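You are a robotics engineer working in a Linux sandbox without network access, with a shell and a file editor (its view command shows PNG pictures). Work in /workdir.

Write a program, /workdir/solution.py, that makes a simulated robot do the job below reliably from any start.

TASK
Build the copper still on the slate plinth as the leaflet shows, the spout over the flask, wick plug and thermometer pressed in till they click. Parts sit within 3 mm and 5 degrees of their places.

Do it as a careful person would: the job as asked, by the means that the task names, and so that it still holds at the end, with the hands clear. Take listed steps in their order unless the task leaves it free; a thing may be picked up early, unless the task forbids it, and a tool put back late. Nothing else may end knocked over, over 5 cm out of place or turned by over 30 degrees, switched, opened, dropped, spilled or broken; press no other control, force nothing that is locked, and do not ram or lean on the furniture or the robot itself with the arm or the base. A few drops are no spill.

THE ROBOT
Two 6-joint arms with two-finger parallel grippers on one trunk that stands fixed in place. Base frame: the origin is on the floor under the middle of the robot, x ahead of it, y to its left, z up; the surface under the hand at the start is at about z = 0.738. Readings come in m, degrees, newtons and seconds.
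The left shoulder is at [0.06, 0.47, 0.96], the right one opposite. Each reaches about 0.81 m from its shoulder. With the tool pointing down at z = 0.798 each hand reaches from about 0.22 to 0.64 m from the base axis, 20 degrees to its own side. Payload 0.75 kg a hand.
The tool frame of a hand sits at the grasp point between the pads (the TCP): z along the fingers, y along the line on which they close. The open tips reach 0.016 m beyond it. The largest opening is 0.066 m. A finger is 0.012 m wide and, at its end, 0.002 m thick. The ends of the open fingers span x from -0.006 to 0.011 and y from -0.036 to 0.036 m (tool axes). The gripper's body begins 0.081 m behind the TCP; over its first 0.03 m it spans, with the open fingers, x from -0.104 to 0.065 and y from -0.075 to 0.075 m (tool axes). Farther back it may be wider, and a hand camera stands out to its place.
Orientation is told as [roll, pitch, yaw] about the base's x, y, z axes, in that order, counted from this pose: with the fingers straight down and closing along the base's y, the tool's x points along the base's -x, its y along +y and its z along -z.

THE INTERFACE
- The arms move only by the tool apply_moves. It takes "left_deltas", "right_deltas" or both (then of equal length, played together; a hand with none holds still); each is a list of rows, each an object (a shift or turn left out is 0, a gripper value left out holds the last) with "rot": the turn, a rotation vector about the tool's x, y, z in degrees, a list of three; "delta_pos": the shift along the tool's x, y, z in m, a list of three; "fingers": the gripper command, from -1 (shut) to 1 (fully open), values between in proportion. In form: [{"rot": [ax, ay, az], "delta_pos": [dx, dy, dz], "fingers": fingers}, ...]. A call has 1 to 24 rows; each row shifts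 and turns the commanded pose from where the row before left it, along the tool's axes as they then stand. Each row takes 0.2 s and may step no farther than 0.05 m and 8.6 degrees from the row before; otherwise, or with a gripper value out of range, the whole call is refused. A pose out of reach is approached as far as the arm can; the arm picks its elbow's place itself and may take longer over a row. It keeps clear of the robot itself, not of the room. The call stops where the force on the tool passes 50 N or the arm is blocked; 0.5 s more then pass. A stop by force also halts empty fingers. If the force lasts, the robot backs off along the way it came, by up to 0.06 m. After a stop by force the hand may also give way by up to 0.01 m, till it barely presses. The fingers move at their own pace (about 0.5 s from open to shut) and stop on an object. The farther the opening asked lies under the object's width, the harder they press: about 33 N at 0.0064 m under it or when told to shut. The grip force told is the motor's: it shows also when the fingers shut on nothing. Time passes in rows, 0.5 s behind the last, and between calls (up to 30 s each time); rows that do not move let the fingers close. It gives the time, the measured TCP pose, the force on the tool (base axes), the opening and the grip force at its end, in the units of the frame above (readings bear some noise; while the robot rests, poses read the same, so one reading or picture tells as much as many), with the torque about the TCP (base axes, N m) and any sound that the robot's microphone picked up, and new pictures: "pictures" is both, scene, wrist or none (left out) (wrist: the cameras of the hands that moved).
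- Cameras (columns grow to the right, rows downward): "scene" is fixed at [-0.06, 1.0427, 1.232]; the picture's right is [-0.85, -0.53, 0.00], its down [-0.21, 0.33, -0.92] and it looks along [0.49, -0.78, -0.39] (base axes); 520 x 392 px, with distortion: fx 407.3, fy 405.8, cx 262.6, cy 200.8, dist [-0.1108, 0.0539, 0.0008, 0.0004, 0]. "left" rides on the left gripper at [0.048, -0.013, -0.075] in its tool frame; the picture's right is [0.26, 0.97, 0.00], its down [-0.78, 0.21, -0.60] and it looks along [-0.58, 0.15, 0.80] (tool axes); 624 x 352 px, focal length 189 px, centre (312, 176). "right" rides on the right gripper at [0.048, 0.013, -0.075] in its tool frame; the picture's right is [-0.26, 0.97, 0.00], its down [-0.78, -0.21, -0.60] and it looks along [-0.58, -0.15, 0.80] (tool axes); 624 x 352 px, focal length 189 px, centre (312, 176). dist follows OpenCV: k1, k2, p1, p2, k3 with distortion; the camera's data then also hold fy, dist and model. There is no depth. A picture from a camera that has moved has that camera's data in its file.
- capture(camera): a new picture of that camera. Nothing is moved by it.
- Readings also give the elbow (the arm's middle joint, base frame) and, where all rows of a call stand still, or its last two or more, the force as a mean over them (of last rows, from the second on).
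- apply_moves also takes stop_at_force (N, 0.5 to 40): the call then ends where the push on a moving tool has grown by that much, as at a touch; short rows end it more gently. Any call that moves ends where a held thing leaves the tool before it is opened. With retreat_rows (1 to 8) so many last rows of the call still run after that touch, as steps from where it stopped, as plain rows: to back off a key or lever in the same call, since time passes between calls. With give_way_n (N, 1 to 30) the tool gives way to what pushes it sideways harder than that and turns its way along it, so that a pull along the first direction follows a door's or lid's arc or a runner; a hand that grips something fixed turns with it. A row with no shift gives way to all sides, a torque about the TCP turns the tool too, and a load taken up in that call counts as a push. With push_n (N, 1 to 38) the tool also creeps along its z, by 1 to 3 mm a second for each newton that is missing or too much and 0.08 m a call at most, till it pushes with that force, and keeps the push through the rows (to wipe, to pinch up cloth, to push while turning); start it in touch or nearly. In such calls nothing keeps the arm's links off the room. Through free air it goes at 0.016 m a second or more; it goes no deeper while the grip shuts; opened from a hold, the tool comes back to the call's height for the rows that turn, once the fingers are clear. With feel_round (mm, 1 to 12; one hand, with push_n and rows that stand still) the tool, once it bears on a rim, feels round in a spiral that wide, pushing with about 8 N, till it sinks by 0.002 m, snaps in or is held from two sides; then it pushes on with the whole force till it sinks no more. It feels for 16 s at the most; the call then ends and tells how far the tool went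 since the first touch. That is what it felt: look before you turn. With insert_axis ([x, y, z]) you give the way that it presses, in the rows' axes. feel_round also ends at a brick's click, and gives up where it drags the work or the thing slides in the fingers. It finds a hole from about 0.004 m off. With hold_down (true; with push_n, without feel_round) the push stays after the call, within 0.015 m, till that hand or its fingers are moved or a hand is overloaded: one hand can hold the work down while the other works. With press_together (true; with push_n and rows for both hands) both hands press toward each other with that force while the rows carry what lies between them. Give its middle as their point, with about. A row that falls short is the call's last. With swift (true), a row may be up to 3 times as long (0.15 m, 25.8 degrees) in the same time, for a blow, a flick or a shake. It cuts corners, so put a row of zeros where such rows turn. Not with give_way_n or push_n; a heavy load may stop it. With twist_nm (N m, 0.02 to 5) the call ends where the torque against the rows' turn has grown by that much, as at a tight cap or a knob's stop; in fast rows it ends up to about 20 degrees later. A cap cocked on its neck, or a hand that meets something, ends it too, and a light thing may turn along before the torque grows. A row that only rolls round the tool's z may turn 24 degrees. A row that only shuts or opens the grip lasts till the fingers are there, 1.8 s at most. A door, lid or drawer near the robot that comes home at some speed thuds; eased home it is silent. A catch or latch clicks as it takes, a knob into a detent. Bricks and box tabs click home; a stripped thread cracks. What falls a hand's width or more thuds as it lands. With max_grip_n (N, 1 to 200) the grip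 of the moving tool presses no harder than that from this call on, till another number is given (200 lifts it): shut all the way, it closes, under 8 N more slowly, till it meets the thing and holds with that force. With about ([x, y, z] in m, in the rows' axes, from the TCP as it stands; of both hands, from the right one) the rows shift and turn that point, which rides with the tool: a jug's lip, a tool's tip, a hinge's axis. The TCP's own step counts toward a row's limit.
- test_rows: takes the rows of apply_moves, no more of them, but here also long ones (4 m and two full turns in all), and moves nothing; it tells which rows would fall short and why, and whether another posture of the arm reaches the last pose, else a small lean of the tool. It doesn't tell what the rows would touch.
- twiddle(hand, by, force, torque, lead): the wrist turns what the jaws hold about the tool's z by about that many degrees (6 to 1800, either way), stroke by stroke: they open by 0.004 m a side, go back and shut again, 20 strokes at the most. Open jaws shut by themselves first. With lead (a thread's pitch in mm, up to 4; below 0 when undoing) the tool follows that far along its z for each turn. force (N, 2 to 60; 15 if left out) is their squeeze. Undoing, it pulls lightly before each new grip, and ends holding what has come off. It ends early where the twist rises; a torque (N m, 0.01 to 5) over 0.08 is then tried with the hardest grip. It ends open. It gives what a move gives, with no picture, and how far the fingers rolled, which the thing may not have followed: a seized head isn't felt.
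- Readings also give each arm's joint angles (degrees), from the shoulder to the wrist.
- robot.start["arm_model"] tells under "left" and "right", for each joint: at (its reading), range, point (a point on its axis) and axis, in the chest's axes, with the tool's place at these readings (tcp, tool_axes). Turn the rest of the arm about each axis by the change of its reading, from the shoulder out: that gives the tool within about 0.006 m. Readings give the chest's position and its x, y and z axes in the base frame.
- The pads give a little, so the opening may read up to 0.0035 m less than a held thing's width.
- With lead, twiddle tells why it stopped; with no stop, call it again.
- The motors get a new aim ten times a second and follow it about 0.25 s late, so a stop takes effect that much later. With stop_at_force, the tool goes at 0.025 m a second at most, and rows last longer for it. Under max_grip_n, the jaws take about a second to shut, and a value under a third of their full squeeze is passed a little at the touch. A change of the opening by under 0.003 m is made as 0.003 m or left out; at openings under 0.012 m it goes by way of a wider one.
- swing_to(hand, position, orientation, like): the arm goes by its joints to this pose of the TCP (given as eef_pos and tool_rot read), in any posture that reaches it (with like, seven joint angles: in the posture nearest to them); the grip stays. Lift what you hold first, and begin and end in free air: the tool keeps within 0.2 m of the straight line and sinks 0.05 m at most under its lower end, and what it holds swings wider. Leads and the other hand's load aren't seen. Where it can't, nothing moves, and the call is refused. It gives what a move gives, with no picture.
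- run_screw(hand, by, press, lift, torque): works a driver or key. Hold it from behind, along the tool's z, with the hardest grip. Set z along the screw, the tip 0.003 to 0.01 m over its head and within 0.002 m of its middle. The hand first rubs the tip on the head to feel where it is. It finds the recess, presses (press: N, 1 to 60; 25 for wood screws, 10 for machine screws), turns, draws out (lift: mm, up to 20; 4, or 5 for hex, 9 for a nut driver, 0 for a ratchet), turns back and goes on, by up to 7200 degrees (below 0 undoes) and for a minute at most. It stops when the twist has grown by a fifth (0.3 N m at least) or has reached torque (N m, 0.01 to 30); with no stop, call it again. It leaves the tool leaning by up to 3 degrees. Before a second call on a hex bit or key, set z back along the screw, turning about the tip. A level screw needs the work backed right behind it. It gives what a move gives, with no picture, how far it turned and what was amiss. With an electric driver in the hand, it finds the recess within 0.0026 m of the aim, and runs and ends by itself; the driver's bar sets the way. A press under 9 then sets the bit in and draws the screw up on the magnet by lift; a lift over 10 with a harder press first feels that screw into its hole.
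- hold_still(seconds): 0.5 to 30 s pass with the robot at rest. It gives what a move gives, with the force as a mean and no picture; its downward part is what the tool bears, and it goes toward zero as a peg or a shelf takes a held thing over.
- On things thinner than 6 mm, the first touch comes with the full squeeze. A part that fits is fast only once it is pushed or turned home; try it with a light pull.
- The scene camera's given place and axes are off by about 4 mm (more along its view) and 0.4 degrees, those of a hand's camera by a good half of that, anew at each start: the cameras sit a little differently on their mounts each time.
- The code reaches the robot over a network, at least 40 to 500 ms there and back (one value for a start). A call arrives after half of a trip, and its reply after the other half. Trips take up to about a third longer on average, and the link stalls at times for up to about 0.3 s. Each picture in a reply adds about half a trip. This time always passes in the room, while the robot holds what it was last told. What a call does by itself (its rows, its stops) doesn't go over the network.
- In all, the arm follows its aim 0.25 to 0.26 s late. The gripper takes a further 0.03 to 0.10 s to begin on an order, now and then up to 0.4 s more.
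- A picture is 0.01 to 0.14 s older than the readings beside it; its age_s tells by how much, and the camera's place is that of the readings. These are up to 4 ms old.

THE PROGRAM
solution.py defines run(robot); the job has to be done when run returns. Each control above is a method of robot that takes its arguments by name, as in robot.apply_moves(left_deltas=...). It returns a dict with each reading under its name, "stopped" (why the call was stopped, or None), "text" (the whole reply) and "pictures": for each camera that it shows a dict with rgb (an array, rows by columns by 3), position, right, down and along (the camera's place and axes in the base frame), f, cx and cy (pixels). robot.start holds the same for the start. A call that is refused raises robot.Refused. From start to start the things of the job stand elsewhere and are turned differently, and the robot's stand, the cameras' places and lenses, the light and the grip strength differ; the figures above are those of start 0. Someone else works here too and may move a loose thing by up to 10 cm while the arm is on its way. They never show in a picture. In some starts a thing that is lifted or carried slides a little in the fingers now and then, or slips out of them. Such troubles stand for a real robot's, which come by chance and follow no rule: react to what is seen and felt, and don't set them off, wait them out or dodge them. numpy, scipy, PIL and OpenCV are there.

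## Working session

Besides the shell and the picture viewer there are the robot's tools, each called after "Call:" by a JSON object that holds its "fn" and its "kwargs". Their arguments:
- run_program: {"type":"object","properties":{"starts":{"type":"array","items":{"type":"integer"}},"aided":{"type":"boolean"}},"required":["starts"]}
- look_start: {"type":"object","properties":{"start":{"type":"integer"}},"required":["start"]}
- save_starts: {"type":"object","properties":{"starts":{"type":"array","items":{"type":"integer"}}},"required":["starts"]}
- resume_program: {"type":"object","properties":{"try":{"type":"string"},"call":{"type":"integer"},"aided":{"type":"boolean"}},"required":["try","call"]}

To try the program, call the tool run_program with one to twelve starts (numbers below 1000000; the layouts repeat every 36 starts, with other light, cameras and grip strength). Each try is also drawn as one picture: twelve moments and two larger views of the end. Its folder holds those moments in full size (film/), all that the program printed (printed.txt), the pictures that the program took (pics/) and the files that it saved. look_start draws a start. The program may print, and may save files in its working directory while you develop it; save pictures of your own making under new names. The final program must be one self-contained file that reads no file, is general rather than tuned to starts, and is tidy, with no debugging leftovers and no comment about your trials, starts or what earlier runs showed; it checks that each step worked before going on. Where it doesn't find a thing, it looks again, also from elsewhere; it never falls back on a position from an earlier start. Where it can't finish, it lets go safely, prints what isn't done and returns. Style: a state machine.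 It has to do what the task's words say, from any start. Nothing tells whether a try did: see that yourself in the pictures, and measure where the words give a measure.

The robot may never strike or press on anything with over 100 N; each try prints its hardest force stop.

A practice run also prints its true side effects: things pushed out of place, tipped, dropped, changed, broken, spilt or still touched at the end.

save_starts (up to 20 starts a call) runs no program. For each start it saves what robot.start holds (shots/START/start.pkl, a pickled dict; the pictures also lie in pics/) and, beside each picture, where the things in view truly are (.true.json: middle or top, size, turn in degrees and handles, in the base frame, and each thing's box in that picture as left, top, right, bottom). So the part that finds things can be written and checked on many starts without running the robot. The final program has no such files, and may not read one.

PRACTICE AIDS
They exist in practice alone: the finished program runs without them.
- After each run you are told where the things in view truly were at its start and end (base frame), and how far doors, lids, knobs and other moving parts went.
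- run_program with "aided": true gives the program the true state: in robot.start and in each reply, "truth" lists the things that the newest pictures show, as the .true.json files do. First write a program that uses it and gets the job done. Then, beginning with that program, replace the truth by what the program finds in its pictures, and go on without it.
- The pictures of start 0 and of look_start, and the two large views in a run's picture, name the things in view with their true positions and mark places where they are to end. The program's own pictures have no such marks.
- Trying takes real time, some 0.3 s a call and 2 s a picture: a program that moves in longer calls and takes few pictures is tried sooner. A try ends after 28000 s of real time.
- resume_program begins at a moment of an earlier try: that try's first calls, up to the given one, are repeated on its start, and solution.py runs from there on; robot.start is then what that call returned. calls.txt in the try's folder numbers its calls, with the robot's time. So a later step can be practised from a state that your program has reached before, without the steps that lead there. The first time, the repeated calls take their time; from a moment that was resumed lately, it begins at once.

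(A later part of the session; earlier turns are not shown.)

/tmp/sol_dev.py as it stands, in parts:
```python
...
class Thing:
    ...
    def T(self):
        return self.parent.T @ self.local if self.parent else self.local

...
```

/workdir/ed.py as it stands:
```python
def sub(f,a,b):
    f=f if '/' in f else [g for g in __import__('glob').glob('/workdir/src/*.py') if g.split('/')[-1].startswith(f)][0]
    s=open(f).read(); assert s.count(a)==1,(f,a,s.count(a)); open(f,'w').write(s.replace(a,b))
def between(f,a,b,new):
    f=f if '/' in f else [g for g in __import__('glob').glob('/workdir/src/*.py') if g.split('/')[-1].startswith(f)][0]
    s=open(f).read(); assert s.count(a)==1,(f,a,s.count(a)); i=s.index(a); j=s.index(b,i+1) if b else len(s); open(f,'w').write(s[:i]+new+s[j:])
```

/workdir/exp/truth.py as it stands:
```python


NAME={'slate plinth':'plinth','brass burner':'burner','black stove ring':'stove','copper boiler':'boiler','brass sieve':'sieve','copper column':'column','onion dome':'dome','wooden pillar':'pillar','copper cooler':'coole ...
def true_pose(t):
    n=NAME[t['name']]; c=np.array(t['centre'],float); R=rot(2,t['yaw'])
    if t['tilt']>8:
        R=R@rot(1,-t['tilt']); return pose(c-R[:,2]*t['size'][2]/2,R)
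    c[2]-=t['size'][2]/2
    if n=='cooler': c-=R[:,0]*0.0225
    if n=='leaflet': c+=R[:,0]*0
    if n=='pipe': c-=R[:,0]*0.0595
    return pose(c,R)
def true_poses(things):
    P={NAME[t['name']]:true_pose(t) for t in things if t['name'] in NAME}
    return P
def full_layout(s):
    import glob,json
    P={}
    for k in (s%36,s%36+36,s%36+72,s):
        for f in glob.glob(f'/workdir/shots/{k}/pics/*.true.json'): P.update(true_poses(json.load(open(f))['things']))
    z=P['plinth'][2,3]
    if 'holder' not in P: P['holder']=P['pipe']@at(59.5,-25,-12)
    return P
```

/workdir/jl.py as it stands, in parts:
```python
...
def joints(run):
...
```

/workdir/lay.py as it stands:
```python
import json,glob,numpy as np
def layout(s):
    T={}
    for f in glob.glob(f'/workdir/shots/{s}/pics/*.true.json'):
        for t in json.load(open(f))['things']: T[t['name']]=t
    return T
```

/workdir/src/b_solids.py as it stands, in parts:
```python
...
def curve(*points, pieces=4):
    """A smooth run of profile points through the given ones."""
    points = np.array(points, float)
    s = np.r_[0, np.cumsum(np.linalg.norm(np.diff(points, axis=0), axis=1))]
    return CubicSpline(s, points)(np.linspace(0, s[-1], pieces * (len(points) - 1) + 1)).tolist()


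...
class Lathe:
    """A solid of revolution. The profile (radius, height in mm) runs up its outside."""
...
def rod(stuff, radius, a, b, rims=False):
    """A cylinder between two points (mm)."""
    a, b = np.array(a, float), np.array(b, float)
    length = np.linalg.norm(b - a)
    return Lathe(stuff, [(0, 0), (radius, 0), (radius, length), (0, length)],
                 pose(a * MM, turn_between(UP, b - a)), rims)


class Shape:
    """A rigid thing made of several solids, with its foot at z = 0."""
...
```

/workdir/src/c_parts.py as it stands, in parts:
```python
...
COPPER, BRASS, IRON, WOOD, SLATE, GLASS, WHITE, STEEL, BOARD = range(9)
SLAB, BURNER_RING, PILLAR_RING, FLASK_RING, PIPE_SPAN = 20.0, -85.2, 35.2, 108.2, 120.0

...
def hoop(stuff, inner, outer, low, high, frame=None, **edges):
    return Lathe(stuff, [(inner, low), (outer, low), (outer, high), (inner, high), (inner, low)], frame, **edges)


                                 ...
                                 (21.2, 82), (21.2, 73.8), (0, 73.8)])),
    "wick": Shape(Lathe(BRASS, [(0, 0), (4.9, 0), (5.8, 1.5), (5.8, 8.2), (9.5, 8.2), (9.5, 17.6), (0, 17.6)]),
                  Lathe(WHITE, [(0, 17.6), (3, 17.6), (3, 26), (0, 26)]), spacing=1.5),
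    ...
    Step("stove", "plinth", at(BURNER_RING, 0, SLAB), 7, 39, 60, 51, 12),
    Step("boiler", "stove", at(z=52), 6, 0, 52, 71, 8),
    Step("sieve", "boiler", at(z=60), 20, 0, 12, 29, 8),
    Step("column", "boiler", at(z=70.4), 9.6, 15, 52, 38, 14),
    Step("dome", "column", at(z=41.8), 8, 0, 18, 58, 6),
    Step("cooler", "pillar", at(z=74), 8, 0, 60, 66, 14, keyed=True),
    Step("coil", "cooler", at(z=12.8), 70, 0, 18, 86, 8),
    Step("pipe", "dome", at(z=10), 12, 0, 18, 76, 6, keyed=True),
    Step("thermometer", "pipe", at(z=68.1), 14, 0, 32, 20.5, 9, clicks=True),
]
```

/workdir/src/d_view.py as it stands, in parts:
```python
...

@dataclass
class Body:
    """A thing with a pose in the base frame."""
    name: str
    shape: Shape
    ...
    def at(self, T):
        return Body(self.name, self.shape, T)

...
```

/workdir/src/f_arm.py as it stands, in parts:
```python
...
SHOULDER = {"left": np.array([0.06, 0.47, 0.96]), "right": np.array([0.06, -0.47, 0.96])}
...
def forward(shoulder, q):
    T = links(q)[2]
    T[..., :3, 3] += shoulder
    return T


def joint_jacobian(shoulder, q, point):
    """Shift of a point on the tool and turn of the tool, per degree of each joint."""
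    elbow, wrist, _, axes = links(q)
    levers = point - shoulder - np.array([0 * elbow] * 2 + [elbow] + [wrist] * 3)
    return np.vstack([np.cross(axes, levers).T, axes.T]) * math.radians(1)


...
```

```bash
cd /workdir && python - <<'EOF'
from ed import *
between('c','    "wick": Shape(','}\n\n\n@dataclass','''    "wick": Shape(Lathe(BRASS, [(0, 0), (3.8, 0), (5.4, 1.2), (5.4, 8.3), (9.55, 8.3), (9.55, 17.4), (8, 18.6), (0, 18.6)]),
                  Lathe(WHITE, [(0, 18.6), (3.1, 18.6), (3.1, 26), (0, 26)]), spacing=1.5),
    "stove": Shape(hoop(IRON, 27.3, 30.1, 0, 10.6), hoop(IRON, 27, 30, 44.8, 58),
                   hoop(IRON, 27.7, 29.4, 10.6, 44.8, rims=False, limbs=False)),
    "boiler": Shape(Lathe(COPPER, [(0, 0), (25.4, 0), (25.4, 7.5),
                                   *curve((32.1, 7.5), (40.3, 19), (42, 32), (36.2, 50), (26.3, 60.3), pieces=3),
                                   (26.3, 80), (24.5, 80), (24.5, 59.7), (19.2, 59.7), (19.2, 10), (0, 10)])),
    "sieve": Shape(Lathe(BRASS, [(0, 0), (22.5, 0), (22.5, 2.2), (2.5, 2.2), (2.5, 23.3), (6, 23.3), (6, 35), (0, 35)]),
                   spacing=2),
    "column": Shape(Lathe(COPPER, [(20.4, 0), (22.6, 0), (22.6, 9.8), (26, 9.8), (26, 50), (24, 50), (24, 11), (20.4, 11),
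                                   (20.4, 0)])),
    "dome": Shape(Lathe(COPPER, [(0, 0), (22.8, 0), (22.8, 9.9),
                                 *curve((26.5, 9.9), (30, 23.5), (25.3, 36), (15.1, 45), (9, 50.1), pieces=3),
                                 (9, 64), (5.7, 64), (5.7, 50), (0, 50)])),
    "cooler": Shape(Lathe(COPPER, [(0, 0), (19.3, 0), (19.3, 8.2), (29.6, 8.2), (29.6, 79), (30.6, 81), (30.6, 83),
                                   (28.3, 83), (28.3, 10.5), (0, 10.5)]),
                    rod(BRASS, 2.2, (29.6, 0, 21), (71.7, 0, 18.2)), rod(BRASS, 2.2, (71.7, 0, 18.2), (73.4, 0, 6.5))),
    "coil": Shape(hoop(COPPER, 21.8, 26, 0, 57),
                  Lathe(BRASS, [(0, 74), (8.9, 74), (8.9, 94), (5.7, 94), (5.7, 80), (0, 80)])),
    "pipe": Shape(Lathe(BRASS, [(0, 42), (4, 42), (4, 54), (8.9, 54), (8.9, 82), (4.2, 82), (4.2, 68), (0, 68)]),
                  rod(BRASS, 6.4, (8, 0, 61.8), (16.4, 0, 61.8)), rod(COPPER, 5.8, (16.4, 0, 61.8), (49.3, 0, 66.1)),
                  rod(COPPER, 5.8, (49.3, 0, 66.1), (110.5, 0, 49.4)), rod(COPPER, 5.8, (110.5, 0, 49.4), (117.6, 0, 19)),
                  Lathe(BRASS, [(0, 0), (4, 0), (4, 10.6), (7, 10.6), (7, 19), (0, 19)], at(PIPE_SPAN))),
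    "thermometer": Shape(Lathe(STEEL, [(0, 0), (2.9, 0), (2.9, 15), (16, 15), (16, 25), (15.1, 26.7), (0, 26.7)]),
                         spacing=2),
''')
sub('c','20.0, -85.2, 35.2, 108.2, 120.0','20.0, -85.0, 35.0, 107.8, 120.0')
sub('c','at(z=52), 6,','at(z=50), 8,')
sub('c','at(z=70.4), 9.6,','at(z=70), 10,')
sub('c','at(z=41.8), 8,','at(z=40), 10,')
sub('c','at(z=74), 8,','at(z=74.2), 8,')
sub('c','at(z=12.8), 70,','at(z=10.5), 72.5,')
sub('c','at(z=68.1), 14,','at(z=69.5), 12.5,')
EOF
cat dev.py; cat exp/fine.py | tail -80; cat low.py; ls exp
```

```text
# loads the program's pieces for offline work
import os; os.environ.setdefault('OMP_NUM_THREADS','1'); os.environ.setdefault('OPENBLAS_NUM_THREADS','1')
import pickle,json,glob,time,sys
for f in sorted(glob.glob('/workdir/src/[a-z]_*.py')): exec(compile(open(f).read(),f,'exec'))
exec(open('/workdir/exp/truth.py').read())
from mont import mont
from lay import layout
np.set_printoptions(precision=2,suppress=True,linewidth=170)

import pickle
np.set_printoptions(precision=2,suppress=True,linewidth=170)
def rows(arm,aims):
    out=[];P=links(np.array([arm.aim,*aims]))[2]
    for a,b in zip(P,P[1:]):
        s=inv(a)@b; out.append({"delta_pos":s[:3,3].tolist(),"rot":np.degrees(rotvec(s)).tolist()})
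    q0=arm.q; arm.send(out); arm.aim=aims[-1]; return arm.q-q0
def run(robot):
    arm=Arm(robot,'right',0); g=np.random.default_rng(int(abs(robot.start['right_eef_pos'][0])*1e5)); L=[]
    Q=np.array([40,22,95,10,55,0.]); arm.follow([Q]); up=[];dn=[]
    for k in range(3):
        for s,l in((1,up),(-1,dn)):
            rows(arm,list(np.linspace(arm.aim,Q+s*3,7)[1:])); l.append(arm.aim-arm.q)
    print('up',np.array(up),'\ndn',np.array(dn)); up=np.mean(up,0);dn=np.mean(dn,0); mid=(up+dn)/2; half=(up-dn)/2
    print('mid',mid,'half',half)
    for k in range(30):
        j=[1,2,4,0,3][k%5]; s=g.choice([-1,1]); d=[.15,.3,.5][k//10]; e=np.eye(6)[j]
        c=rows(arm,[arm.q+mid]); a=arm.q+mid+e*s*half; dq=rows(arm,[a,a+e*s*d/2,a+e*s*d]); L.append(('single',j,s*d,c,dq)); print('single',j,s*d,'centre',c,'dq',dq)
    for k in range(24):
        t=arm.q+g.uniform(-.5,.5,6); v=k%4
        if v==0: w=[(-1)**i*2.2*(1-i/12) for i in range(13)]
        if v==1: w=[(-1)**(i//2)*1.7*(1-i/20) for i in range(21)]
        if v==2: w=[(-1)**i*3.5*(1-i/20) for i in range(21)]
        if v==3: w=[(-1)**i*1.6*(1-i/22) for i in range(23)]
        rows(arm,[t+mid+x*(half+.1) for x in w]); L.append(('dither',v,arm.q-t)); print('dither',v,arm.q-t)
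    for k in range(40):
        j=[1,2,4,0,3][k%5]; s=g.choice([-1,1]); d=[.1,.3,.5,.8][k//10]; e=np.eye(6)[j]
        a=arm.q+mid; dq=rows(arm,[a,a+e*s*(half+d),a]); L.append(('kick',j,s*d,dq)); print('kick',j,s*d,dq)
    pickle.dump((L,mid,half),open('fine.pkl','wb'))
import sys,re,glob
for r in sys.argv[1:]:
  for f in sorted(glob.glob(f'runs/{r}*/printed.txt')):
    o='';part=''
    for l in open(f):
        if l.startswith(('insert','set_down')): part=l.split()[1][:6]
        m=re.match(r'\s+line \d+ at \[(.*?)\] behind (\S+) F \[(.*?)\]',l)
        if m:
            a=[float(x) for x in m[1].split()]; F=[float(x) for x in m[3].split()]
            o+=f' {a[2]:.1f}({(a[0]**2+a[1]**2)**.5:.1f}|b{float(m[2]):.0f} F{F[2]:.0f})'
        if 'lowered' in l: print(part,o[-170:]); o=''
arm2.py
base.py
devrun.py
e1.py
e2.py
e3.py
e4.py
e5.py
fine.py
kin.py
logbot.py
truth.py
```

```bash
cd /workdir && grep -n -E "^(insert|align|press|release)|line|settle|lowered" runs/014_start18/printed.txt | sed -n 1,400p | awk -F: '{$1="";print}' | cut -c1-110 | sed -n 150,260p; python - <<'EOF'
import pickle
L=pickle.load(open('/workdir/runs/014_start18/log.pkl','rb'))
print(L[500][3]['text']); print(L[500][3].keys())
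EOF
```

```text
    lowered to 0.7
 release stove call 450 t=597 real=520
    settle 4x [-0.   0.6 -1.1] [ 0.6  0.5 -0. ]
    settle 3x [ 0.2  0.2 -1.2] [-0.2 -0.1  0. ]
 align boiler call 475 t=632 real=545
    settle 2x [ 0.3 -0.3  2.2] [-0.1 -0.1 -0.3]
 insert boiler call 483 t=644 real=557
    settle 6x [ 0.5 -0.6  1.7] [ 0.1 -0.3 -0.1]
    line 493 at [ 0.9 -1.   5.1] behind 1.5 F [-0.7 -0.3 -1.1]
    line 494 at [ 0.7 -1.1  1.9] behind 1.5 F [-0.5  0.6 -1.6]
    line 495 at [ 0.9 -1.4 -0.4] behind 2.4 F [ 0.2  0.2 -1.9]
    line 496 at [ 0.4 -1.7 -1.8] behind 3.0 F [ 6.4 -8.9 -2.8]
    line 497 at [ 1.1 -2.3 -1.9] behind 4.9 F [-2.8  2.6  5.2]
    lowered to -1.9
 release boiler call 497 t=664 real=576
    settle 5x [-0.2 -1.  -0.6] [-0.6 -0.5 -0. ]
    settle 1x [0.3 0.  0.3] [0.  0.1 0. ]
 align sieve call 522 t=700 real=604
    settle 4x [-0.5 -0.2 -0.6] [-0.5 -0.1 -0. ]
 insert sieve call 531 t=713 real=616
    settle 2x [-0.2 -0.4  0.8] [ 0.4  0.1 -0.1]
    line 537 at [ 2.5  2.9 21. ] behind 2.5 F [7.2 8.8 0.8]
    line 538 at [ 1.8  1.9 20.3] behind 3.9 F [6.6 8.  1.8]
    line 539 at [ 1.9  2.3 20.1] behind 5.6 F [6.2 7.2 0.9]
    lowered to 20.1
 insert sieve call 540 t=725 real=630
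    settle 7x [-0.1 -0.3 -0.2] [0.1 0.  0.1]
    line 551 at [ 0.9  1.  21.1] behind 1.6 F [7.1 8.4 0.3]
    line 552 at [ 0.6  0.8 18.2] behind 0.7 F [7.6 8.9 0.7]
    line 553 at [ 0.7  0.6 15.2] behind 0.9 F [8.1 8.7 1.1]
    line 554 at [ 0.1 -0.3  9.8] behind 2.5 F [0.2 1.3 1.1]
    line 555 at [ 0.3 -0.3  7.8] behind 2.5 F [1.3 2.4 2.2]
    line 556 at [0.6 0.4 7.1] behind 3.8 F [1.2 1.5 2.1]
    line 557 at [0.5 0.8 5. ] behind 3.7 F [0.9 1.  1. ]
    line 558 at [0.3 0.2 1.2] behind 1.9 F [2.  1.  1.6]
    line 559 at [0.5 0.4 0.9] behind 3.6 F [0.4 1.4 1.3]
    line 560 at [0.9 1.3 0.8] behind 5.5 F [1.  0.9 4.1]
    lowered to 0.8
 release sieve call 560 t=749 real=651
    settle 1x [-0.1  0.1 -0.1] [-0.7 -0.2  0.5]
    settle 2x [ 0.9 -0.2 -1. ] [-0.  -0.2 -0.1]
 align column call 581 t=783 real=679
    settle 3x [ 0.   0.8 -2. ] [0.4 0.1 0. ]
    settle 6x [ 0.2 -0.1 -0.3] [ 0.2 -0.1  0. ]
 insert column call 598 t=805 real=699
    settle 0x [ 0.   0.  -0.1] [ 0.2 -0.3 -0.1]
    line 602 at [ 2.1  1.9 10.7] behind 1.7 F [0.3 0.4 1.6]
    line 603 at [2.4 0.4 9.9] behind 2.9 F [ 0.6 -1.1  2.7]
    line 604 at [2.5 0.4 9.8] behind 4.8 F [ 4.8 -6.8  3.2]
    lowered to 9.8
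 insert column call 605 t=814 real=708
    settle 9x [-0.1 -0.6  2.3] [-0.3 -0.  -0. ]
    line 618 at [-0.7 -1.   5.4] behind -1.2 F [ 3.7 -7.5 -0.6]
    line 619 at [-0.5  0.2  0.2] behind -3.2 F [ 6.6 -8.  -0.6]
    line 620 at [-0.5  0.3  0.1] behind -0.1 F [ 7.  -8.5 -0.3]
    line 621 at [-0.1 -0.2  0.2] behind 3.1 F [-4.7  6.4  2.7]
    line 622 at [ 0.5 -1.1  0.4] behind 5.3 F [0.1 0.4 5.8]
    lowered to 0.4
 release column call 622 t=835 real=728
    settle 4x [-0.3 -0.2 -0.5] [0.2 0.2 0. ]
    settle 1x [ 0.7 -0.2  0.1] [ 0.  -0.2 -0. ]
 align dome call 646 t=872 real=756
    settle 3x [ 0.7  0.5 -1.9] [ 0.1 -0.5  0.3]
 insert dome call 655 t=887 real=771
    settle 8x [-0.5 -0.3  1.2] [-0.5  0.2 -0. ]
    line 667 at [-0.8  1.1  4.9] behind -1.2 F [ 5.5 -8.8 -0.3]
    line 668 at [-0.5  1.5  1.2] behind -1.7 F [-2.4  4.2 -2.8]
    line 669 at [ 0.4 -1.6  0.3] behind 0.6 F [ 3.8 -7.   0.5]
    line 670 at [-0.3 -0.9 -0.2] behind 3.2 F [ 2.9 -7.9  2.9]
    line 671 at [ 0.3 -0.9 -0. ] behind 5.4 F [-4.9  7.9 -1.2]
    lowered to -0.0
 release dome call 671 t=908 real=800
    settle 1x [ 0.2 -0.3  0.4] [ 0.3  0.4 -0.1]
    settle 2x [-0.1  0.2  1. ] [-0.  -0.4  0. ]
 align cooler call 696 t=953 real=833
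    settle 1x [-0.7 -0.1  2.8] [ 0.4  0.1 -0.2]
 insert cooler call 703 t=962 real=843
    settle 1x [-0.2  0.1  0.2] [0.  0.1 0.2]
    line 708 at [-0.6  0.3  7.7] behind 0.7 F [-1.2 -1.1 -1. ]
    line 709 at [-1.  -0.9  3.2] behind -0.6 F [-1.2  0.4 -1.8]
    line 710 at [ 1.9 -0.6  1.3] behind 0.6 F [ 1.   0.5 -0.4]
    line 711 at [1.4 0.7 0.4] behind 3.0 F [ 0.3 -0.6  5.1]
    line 712 at [3.3 1.5 0.2] behind 4.7 F [ 0.  -0.2  6.6]
    lowered to 0.2
 release cooler call 712 t=975 real=859
    settle 0x [-0.1  0.6  0.6] [ 0.4  0.1 -0.4]
    settle 3x [ 0.7 -0.  -0.1] [-0.  -0.1  0.1]
 align coil call 734 t=1009 real=887
    settle 0x [ 0.7 -0.5 -1.8] [-0.1 -0.2  0.1]
 insert coil call 740 t=1018 real=898
    settle 0x [-0.   0.2 -1.2] [-0.1 -0.1 -0.3]
    line 744 at [ 0.4  0.4 70.7] behind 0.2 F [ 7.7  6.6 -0.5]
    line 745 at [ 0.1  0.2 67.3] behind -0.0 F [7.6 5.9 0.9]
    line 746 at [-0.  -0.8 63.7] behind -0.4 F [1.9 1.3 0.3]
    line 747 at [-1.2  0.7 58.3] behind 1.2 F [1.  0.6 0.2]
    line 748 at [-0.5  0.4 51. ] behind 0.9 F [ 0.9  1.1 -0.4]
    line 749 at [ 1.1  0.5 42.5] behind -0.6 F [ 1.3 -0.4 -0.1]
    line 750 at [ 0.   0.2 35.9] behind -0.2 F [-0.3  0.6  0. ]
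    line 751 at [ 0.3  0.  31.1] behind 2.0 F [ 6.2  6.5 -0.7]
    line 752 at [ 0.2 -0.1 27.4] behind 0.3 F [ 0.7  0.6 -0.5]
    line 753 at [ 0.9  1.1 22.6] behind 2.5 F [ 6.1  4.9 -0.4]
    line 754 at [ 0.4  0.6 20.1] behind 2.0 F [ 6.1  5.7 -1.1]
    line 755 at [ 0.4  0.5 15.5] behind -0.6 F [ 0.3  1.  -0.2]
    line 756 at [-0.3 -0.3  9.1] behind 0.0 F [ 0.2 -0.5  0. ]
    line 757 at [-0.6 -0.6  0.6] behind -1.5 F [2.4 1.9 0.6]
    line 758 at [0.  0.1 0.3] behind 1.4 F [ 1.3  0.2 -0.1]
    line 759 at [ 0.1  0.5 -1.4] behind 2.9 F [1.2 1.  5.8]
    line 760 at [ 1.2  1.  -1.4] behind 4.9 F [ 2.8  1.7 11.4]
    lowered to -1.4
 release coil call 760 t=1046 real=934
    settle 1x [0.1 0.3 0.4] [-0.6  0.   0.3]
taken
dict_keys(['stopped', 'text', 'taken', 'truth'])
```

```bash
cd /workdir && cat jl.py j2.py; python - <<'EOF'
import pickle
L=pickle.load(open('/workdir/runs/014_start18/log.pkl','rb'))
print(L[502][3]['text']); print(L[502][2])
EOF
```

```text
from dev import *
class R0: pass
def joints(run):
    log=pickle.load(open(glob.glob(f'runs/{run}*/log.pkl')[0],'rb')); out={'left':[],'right':[]}
    import re
    r=R0(); r.start=log[0][3]; arms={h:Arm(r,h,0) for h in out}; T={h:forward(SHOULDER[h],arms[h].q) for h in out}; aim={h:arms[h].q for h in out}
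    for n,name,k,rep in log:
        for h in out:
            if name=='swing_to' and k['hand']==h:
                T[h]=pose(k['position'],Rotation.from_euler('xyz',k['orientation'],degrees=True).as_matrix()*[-1,1,-1]); arms[h].read(rep); c=inverse(SHOULDER[h],T[h]); aim[h]=c[np.argmin(np.abs(c-arms[h].q).sum(1))]
            if name=='apply_moves' and h+'_deltas' in k:
                path=[aim[h]]
                for row in k[h+'_deltas']:
                    T[h]=T[h]@pose(row.get('delta_pos',(0,0,0)),turn(np.radians(row.get('rot',(0,0,0)))))
                    c=inverse(SHOULDER[h],T[h]); aim[h]=c[np.argmin(np.abs(c-aim[h]).sum(1))]; path.append(aim[h])
                q0=arms[h].q; arms[h].read(rep)
                out[h].append(dict(n=n,path=np.array(path),q0=q0,q1=arms[h].q,F=arms[h].wrench,t=rep['time_s'],grip=rep[h+'_finger_force']))
    return out
if __name__=='__main__':
    o=joints(sys.argv[1]); a,b=int(sys.argv[3]),int(sys.argv[4])
    for m in o[sys.argv[2]]:
        if a<=m['n']<=b: print(m['n'],len(m['path'])-1,'daim',m['path'][-1]-m['path'][0],'dq',m['q1']-m['q0'],'lead',m['path'][-1]-m['q1'])
from jl import *
o=joints('014_start18')
for h in o:
    M=[m for m in o[h] if np.abs(m['path'][-1]-m['path'][0]).max()>0]
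    # last direction of each joint
    way=np.zeros(6); X=[];W=[];Q=[];B=[]
    for m in M:
        dq=m['q1']-m['q0']; d=np.diff(m['path'],axis=0)
        big=(np.abs(dq)>1.0)&(np.sign(d[-1])==np.sign(dq))
        X.append(m['path'][-1]-m['q1']); W.append(np.sign(dq)); B.append(big); Q.append(m['q1'])
    X,W,B,Q=map(np.array,(X,W,B,Q)); R=np.full(X.shape,np.nan)
    for j in range(6):
        k=B[:,j]; el,wr,T,ax=links(Q[k]); reach=np.hypot(T[:,0,3],T[:,1,3]); fore=np.sin(np.radians(Q[k,1]+Q[k,2]))
        A=np.c_[np.ones(k.sum()),W[k,j],reach,fore,T[:,2,2]]
        c=np.linalg.lstsq(A,X[k,j],rcond=None)[0]; R[k,j]=X[k,j]-A@c; print(h,j,k.sum(),c,'sd',R[k,j].std().round(2))
    print(np.ma.corrcoef(np.ma.masked_invalid(R).T).data)
time_s: 675.0
left_eef_pos: [0.2801, 0.47, 1.1025]
left_tool_rot: [-4.3, -32.3, 6.7]
left_ft_force: [1.3, -1.0, 1.8]
left_moment: [0.05, 0.08, -0.01]
left_grip_width: 0.066
left_finger_force: 0.0
left_joint angles: [-1.3, -47.4, 0.0, 125.1, 1.5, 69.8, 4.1]
left_elbow: [-0.12, 0.4658, 1.2071]
right_eef_pos: [0.3177, -0.065, 0.8814]
right_tool_rot: [-42.7, -21.1, 85.7]
right_ft_force: [-0.6, -3.5, 1.5]
right_moment: [-0.05, -0.08, -0.12]
right_grip_width: 0.0296
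right_finger_force: 0.0
right_joint angles: [71.9, 20.3, 0.0, 112.1, -69.4, 39.5, 47.8]
right_elbow: [0.1099, -0.318, 1.2211]
left joints allow a turn about the tool's z of: [180.0, -170.0]
chest position: [0.0001, -0.0002, 0.96]
chest axes: [[1.0, 0.0, 0.0], [0.0, 1.0, 0.0], [0.0, 0.0, 1.0]]
{'left_deltas': [{'delta_pos': [-0.00647052545356297, -0.00031751335754255997, -0.022372223575943123], 'rot': [-0.09561469069613987, -2.5444725811377875, 0.05238757626418695]}, {'delta_pos': [0.008348952472303384, 0.03111951157155692, -0.030012388098234366], 'rot': [-0.984167909275059, -1.0232116480595972, -3.380021315507189]}, {'delta_pos': [0.010090077262686403, 0.030308916839613894, -0.029064172518778672], 'rot': [-1.0266335374511293, -1.0246846541806247, -3.3646921562702645]}, {'delta_pos': [0.01176583984983115, 0.029423911898740364, -0.027960676431322065], 'rot': [-1.068868334790373, -1.0268866773161633, -3.348487543216389]}, {'delta_pos': [0.013366977520148482, 0.028472146068655387, -0.026708690036972946], 'rot': [-1.1108484305663175, -1.0298131172224685, -3.3314121350545705]}, {'delta_pos': [0.014884487282656123, 0.027461819491393435, -0.025315863573968256], 'rot': [-1.1525500974749114, -1.0334588116248218, -3.313470851471693]}, {'delta_pos': [0.01630966447307236, 0.026401610960315704, -0.02379065821752023], 'rot': [-1.1939497661962803, -1.0378180400266395, -3.2946688716437236]}, {'delta_pos': [0.017634141773867018, 0.025300600891749923, -0.02214229249664397], 'rot': [-1.2350240398505008, -1.0428845278798808, -3.275011632667397]}, {'delta_pos': [0.018849928564446228, 0.024168190187761528, -0.020380684584485106], 'rot': [-1.275749708338506, -1.0486514511134055, -3.254504827913844]}, {'delta_pos': [0.019949450486469678, 0.023014015782583594, -0.018516390838404673], 'rot': [-1.3161037625588778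, -1.0551114410167255, -3.233154405303731]}, {'delta_pos': [0.020925589079547835, 0.021847863701103094, -0.016560540983190725], 'rot': [-1.3560634084917156, -1.06225658947547, -3.210966565505054]}, {'delta_pos': [0.02177172131272892, 0.02067958048512458, -0.014524770345233591], 'rot': [-1.3956060811406663, -1.0700784545550743, -3.187947760053873]}, {'delta_pos': [0.022481758807789576, 0.019518983861634906, -0.012421149557293419], 'rot': [-1.4347094583243827, -1.0785680664292814, -3.164104689398645]}, {'delta_pos': [0.02305018652189883, 0.018375773536766418, -0.01026211216260917], 'rot': [-1.4733514743087486, -1.0877159336488966, -3.1394443008687953]}, {'delta_pos': [0.023472100630247794, 0.017259442999513222, -0.008060380553576014], 'rot': [-1.511510333271222, -1.0975120497471322, -3.1139737865679575]}, {'delta_pos': [0.0237432453242144, 0.016179193210492694, -0.005828890684069932], 'rot': [-1.549164522589013, -1.1079459001771126, -3.0877005811928946]}, {'delta_pos': [0.023860048218078966, 0.015143849033240574, -0.003580715995784985], 'rot': [-1.5862928259426357, -1.119006469576353, -3.0606323597784075]}, {'delta_pos': [0.023819654037634086, 0.014161779238888974, -0.0013289909977465281], 'rot': [-1.6228743362266134, -1.1306822493540665, -3.0327770353690955]}]}
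```

```bash
cd /workdir && cat > j3.py <<'EOF'
from jl import *
import matplotlib
EOF
python -c "import matplotlib" 2>&1; cat > j3.py <<'EOF'
from jl import *
o=joints('014_start18')
def plot(im,x,y,box,col,xr,yr):
    x0,y0,w,h=box; cv2.rectangle(im,(x0,y0),(x0+w,y0+h),(0,0,0))
    for a,b in zip(x,y): cv2.circle(im,(int(x0+(a-xr[0])/(xr[1]-xr[0])*w),int(y0+h-(b-yr[0])/(yr[1]-yr[0])*h)),1,col,-1)
im=np.full((1000,1500,3),255,np.uint8)
for hi,h in enumerate(o):
    M=o[h]; Q=np.array([m['q1'] for m in M]); Ld=np.array([m['path'][-1]-m['q1'] for m in M])
    tau=np.array([-joint_jacobian(SHOULDER[h],m['q1'],forward(SHOULDER[h],m['q1'])[:3,3]).T@m['F']/math.radians(1) for m in M])
    for j in range(6):
        c=np.polyfit(Ld[:,j],tau[:,j],1); print(h,j,c,'res deg',np.std(Ld[:,j]-(tau[:,j]-c[1])/c[0]).round(2), 'lead sd',Ld[:,j].std().round(2))
        s=np.percentile(np.abs(tau[:,j]),97)*1.3
        k=(np.abs(Ld[:,j])<2.5)&(np.abs(tau[:,j])<s)
        plot(im,Ld[k,j],tau[k,j],(j*250,hi*250,245,245),(200,0,0),(-2.5,2.5),(-s,s)); cv2.putText(im,f'{s:.1f}',(j*250+3,hi*250+14),0,.5,(0,0,0))
        if h=='right':
            plot(im,np.arange(len(M)),np.clip(Ld[:,j],-2.5,2.5),(0,500+j*83,1490,80),(0,0,200),(0,len(M)),(-2.5,2.5))
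            plot(im,np.arange(len(M)),np.clip(tau[:,j],-s,s),(0,500+j*83,1490,80),(200,0,0),(0,len(M)),(-s,s))
cv2.imwrite('v/o.png',im)
EOF
python j3.py
```

```text
Traceback (most recent call last):
  File "<string>", line 1, in <module>
    import matplotlib
ModuleNotFoundError: No module named 'matplotlib'
left 0 [-0.06  0.02] res deg 5.5 lead sd 0.34
left 1 [2.35 1.35] res deg 1.08 lead sd 1.2
left 2 [2.32 0.39] res deg 0.58 lead sd 0.77
left 3 [0.05 0.02] res deg 2.52 lead sd 0.45
left 4 [-0.06  0.13] res deg 16.46 lead sd 0.4
left 5 [ 0.01 -0.  ] res deg 5.07 lead sd 0.45
right 0 [0.08 0.05] res deg 5.5 lead sd 0.27
right 1 [2.2  0.89] res deg 1.0 lead sd 1.01
right 2 [2.06 0.26] res deg 0.78 lead sd 0.64
right 3 [0.49 0.06] res deg 0.78 lead sd 0.69
right 4 [0.73 0.25] res deg 1.39 lead sd 0.39
right 5 [0.01 0.  ] res deg 3.59 lead sd 0.43
```

View /workdir/v/o.png

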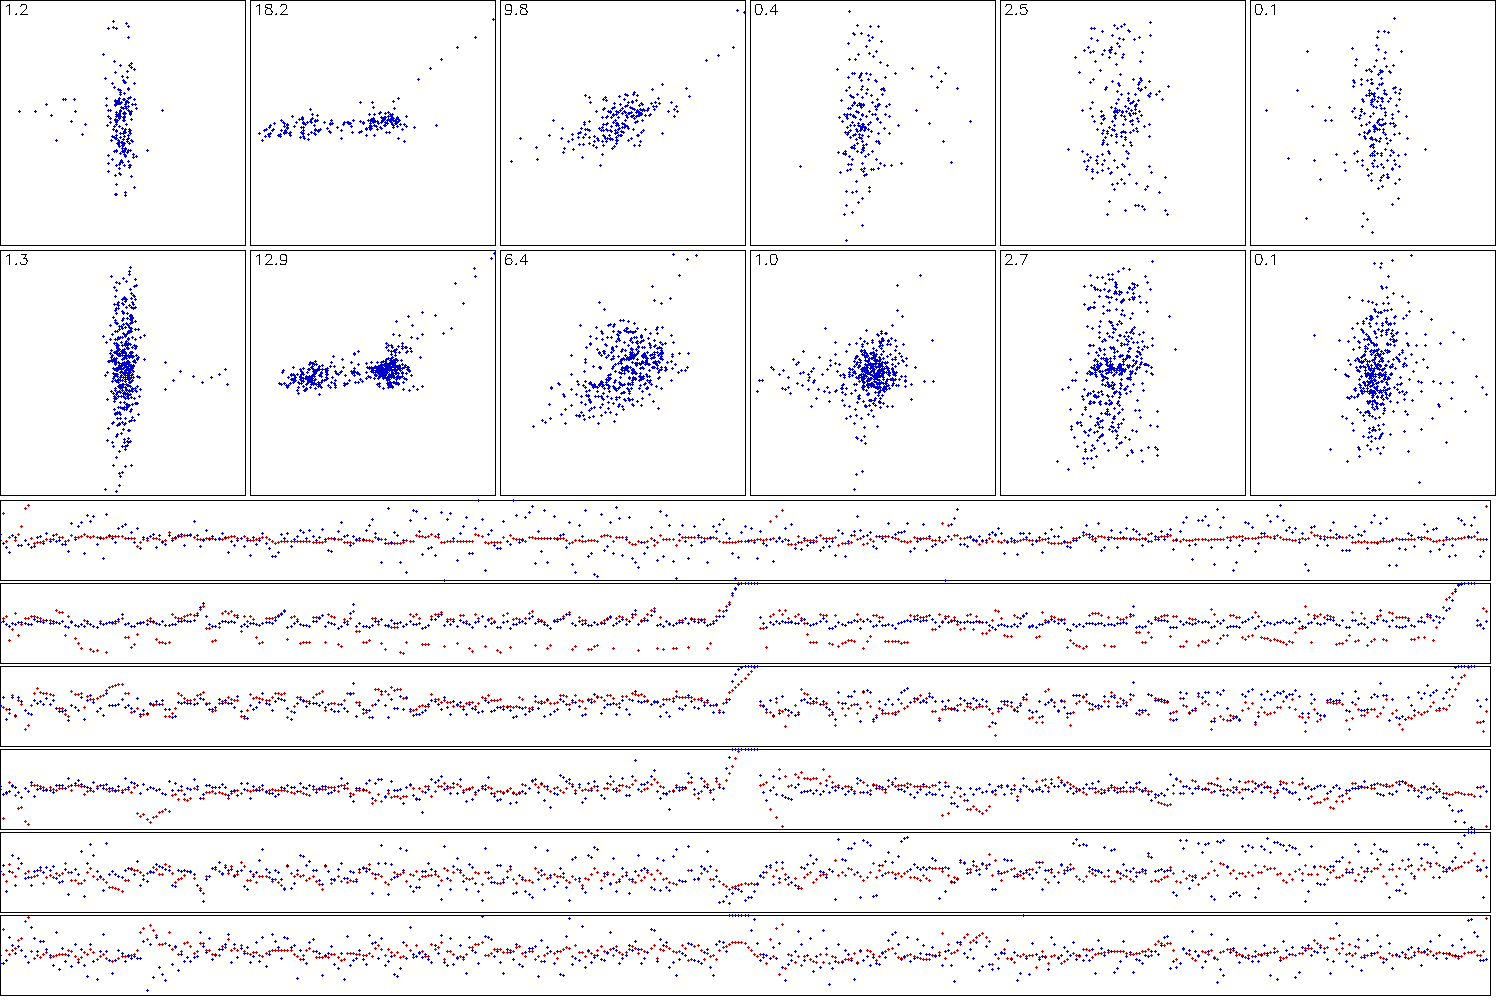

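```bash
cd /workdir && python jl.py 014_start18 right 526 560 | sed 's/  */ /g'; python jl.py 014_start18 right 596 620 | sed 's/  */ /g'
```

```text
526 2 daim [-0.52 -0. 0. -1.05 1. -0.33] dq [-0.59 -0.14 0.37 -0.84 0.83 -0.39] lead [-0.24 -1.3 -0.14 0.02 -0.04 -0.43]
527 2 daim [-0. 0. -1.29 -0. -1.01 0. ] dq [-0.05 -0.05 -0.84 -0.11 -0.83 -0.13] lead [-0.19 -1.24 -0.6 0.13 -0.21 -0.29]
528 2 daim [ 0. -0. 1.12 0.37 -0. -0. ] dq [ 0. -0.12 0.65 0.36 -0.44 -0.03] lead [-0.19 -1.12 -0.13 0.14 0.23 -0.26]
529 1 daim [ 0. -0. 0.44 0. -0. -0. ] dq [-0.06 -0. 0.26 0.05 0.08 -0.05] lead [-0.13 -1.12 0.05 0.09 0.15 -0.22]
532 2 daim [ 0.54 -0. 1.02 -0.21 -0.93 0.2 ] dq [ 0.13 0.03 0.98 0.03 -0.64 -0.11] lead [ 0.28 -1.15 0.09 -0.15 -0.15 0.1 ]
535 2 daim [ 0. 1.72 -0.01 0.5 -0.3 -0.85] dq [ 0.22 0.01 0.53 0.01 -0.39 -0.28] lead [ 0.06 0.56 -0.45 0.34 -0.06 -0.47]
536 2 daim [-0. 0. -0.58 -0.84 0. 0.68] dq [-0.01 0.33 -0.86 -0.3 0.23 0.01] lead [ 0.08 0.23 -0.17 -0.2 -0.29 0.19]
537 5 daim [-0.46 -1.76 1.1 0.91 -1.18 -0.88] dq [-0.11 0.07 0.12 0.28 -0.96 -0.32] lead [-0.27 -1.61 0.82 0.42 -0.51 -0.37]
538 2 daim [ 0. 0.02 0.35 0.01 -0.36 0.62] dq [-0.08 -0.43 0.92 0.19 -0.52 -0.01] lead [-0.19 -1.16 0.24 0.23 -0.35 0.26]
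539 2 daim [ 0.32 -0. 0.34 -0.53 -0.36 -0.04] dq [ 0.09 -0.31 0.64 -0.18 -0.66 0.03] lead [ 0.04 -0.85 -0.06 -0.12 -0.05 0.19]
540 2 daim [-0.32 1.31 -1.98 0.49 2.59 0.24] dq [-0.21 -0.03 -1.09 0.07 2.01 0.4 ] lead [-0.07 0.49 -0.95 0.3 0.53 0.04]
541 2 daim [ 0.32 0.27 -0.11 -0.53 -0.93 -0.73] dq [ 0. 0.27 -0.48 -0.43 -0.04 -0.33] lead [ 0.25 0.5 -0.58 0.2 -0.36 -0.36]
544 2 daim [ 0. -0. 0.56 0.92 -0. -0.3 ] dq [ 0.01 0.17 0.16 1.07 -0.48 -0.59] lead [ 0.24 0.32 -0.18 0.06 0.12 -0.07]
545 2 daim [-0. -0. 0. -0.12 1.07 0.42] dq [ 0.02 -0.03 0.29 -0.02 0.78 0.21] lead [ 0.22 0.35 -0.47 -0.05 0.41 0.14]
546 2 daim [-0. -1.58 0. -0.29 -0.67 0.11] dq [-0. -0.05 -0.01 -0.11 -0.17 0.01] lead [ 0.22 -1.18 -0.45 -0.22 -0.1 0.24]
547 1 daim [ 0. 0. 0. -0.18 -0.22 0.1 ] dq [ 0.02 0. 0.02 -0.57 -0.29 0.01] lead [ 0.2 -1.18 -0.48 0.17 -0.02 0.33]
548 2 daim [-0. 0. 0. 0.23 -0. 0.13] dq [ 0.06 -0.01 -0. -0. 0. 0.08] lead [ 0.14 -1.17 -0.47 0.4 -0.03 0.38]
549 1 daim [ 0. 0. 0. 0.19 -0. 0.14] dq [ 0.07 -0.02 -0.07 0.45 0.14 0.44] lead [ 0.07 -1.15 -0.4 0.14 -0.17 0.08]
550 2 daim [ 0. -0. 0. -0.42 0. -0.37] dq [ 0.02 0.02 -0.04 -0.48 -0.06 -0.13] lead [ 0.05 -1.17 -0.36 0.2 -0.11 -0.15]
551 2 daim [-0.15 -0.13 0.83 0.03 -0.75 -0.17] dq [-0.01 0.01 0.31 0.01 -0.58 -0.09] lead [-0.09 -1.31 0.16 0.22 -0.27 -0.24]
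552 1 daim [ 0. 0.02 0.35 0.01 -0.37 -0.04] dq [ 0.01 -0.06 0.66 0.01 -0.56 -0.14] lead [-0.1 -1.23 -0.15 0.22 -0.08 -0.13]
553 1 daim [-0.04 -0. 0.75 0.09 -0.55 -0.04] dq [-0.01 -0.04 0.64 -0.02 -0.64 -0.15] lead [-0.14 -1.19 -0.05 0.33 0.02 -0.02]
554 5 daim [-0.03 1.68 1.24 0.14 -1.14 0. ] dq [-0.09 0.02 0.99 0.2 -0.8 -0.05] lead [-0.08 0.47 0.2 0.27 -0.32 0.03]
555 2 daim [ 0.21 0.04 0.31 -0.12 -0.35 -0. ] dq [-0.01 0.09 0.22 -0.01 -0.29 0.12] lead [ 0.13 0.42 0.28 0.15 -0.37 -0.09]
556 1 daim [ 0. 0.04 0.3 0.01 -0.35 -0.09] dq [ 0.02 0.01 0.14 -0.01 -0.34 -0. ] lead [ 0.1 0.46 0.45 0.17 -0.38 -0.18]
557 1 daim [ 0. 0.05 0.3 -0. -0.34 -0.04] dq [ 0.01 0.17 0.08 0.05 -0.21 0.03] lead [ 0.09 0.33 0.66 0.13 -0.51 -0.24]
558 1 daim [ 0. 0.05 0.29 0.02 -0.34 -0.04] dq [-0.01 0.01 0.7 -0.02 -0.61 -0.01] lead [ 0.1 0.37 0.25 0.17 -0.24 -0.27]
559 1 daim [ 0. 0.05 0.29 0.01 -0.34 -0.04] dq [-0.01 0.01 0.06 0.02 -0.14 -0.01] lead [ 0.1 0.42 0.48 0.16 -0.44 -0.29]
560 1 daim [ 0. 0.06 0.28 0.01 -0.34 -0.04] dq [ 0. 0.03 -0.01 0.06 -0.23 -0.01] lead [ 0.1 0.45 0.77 0.11 -0.54 -0.31]
```

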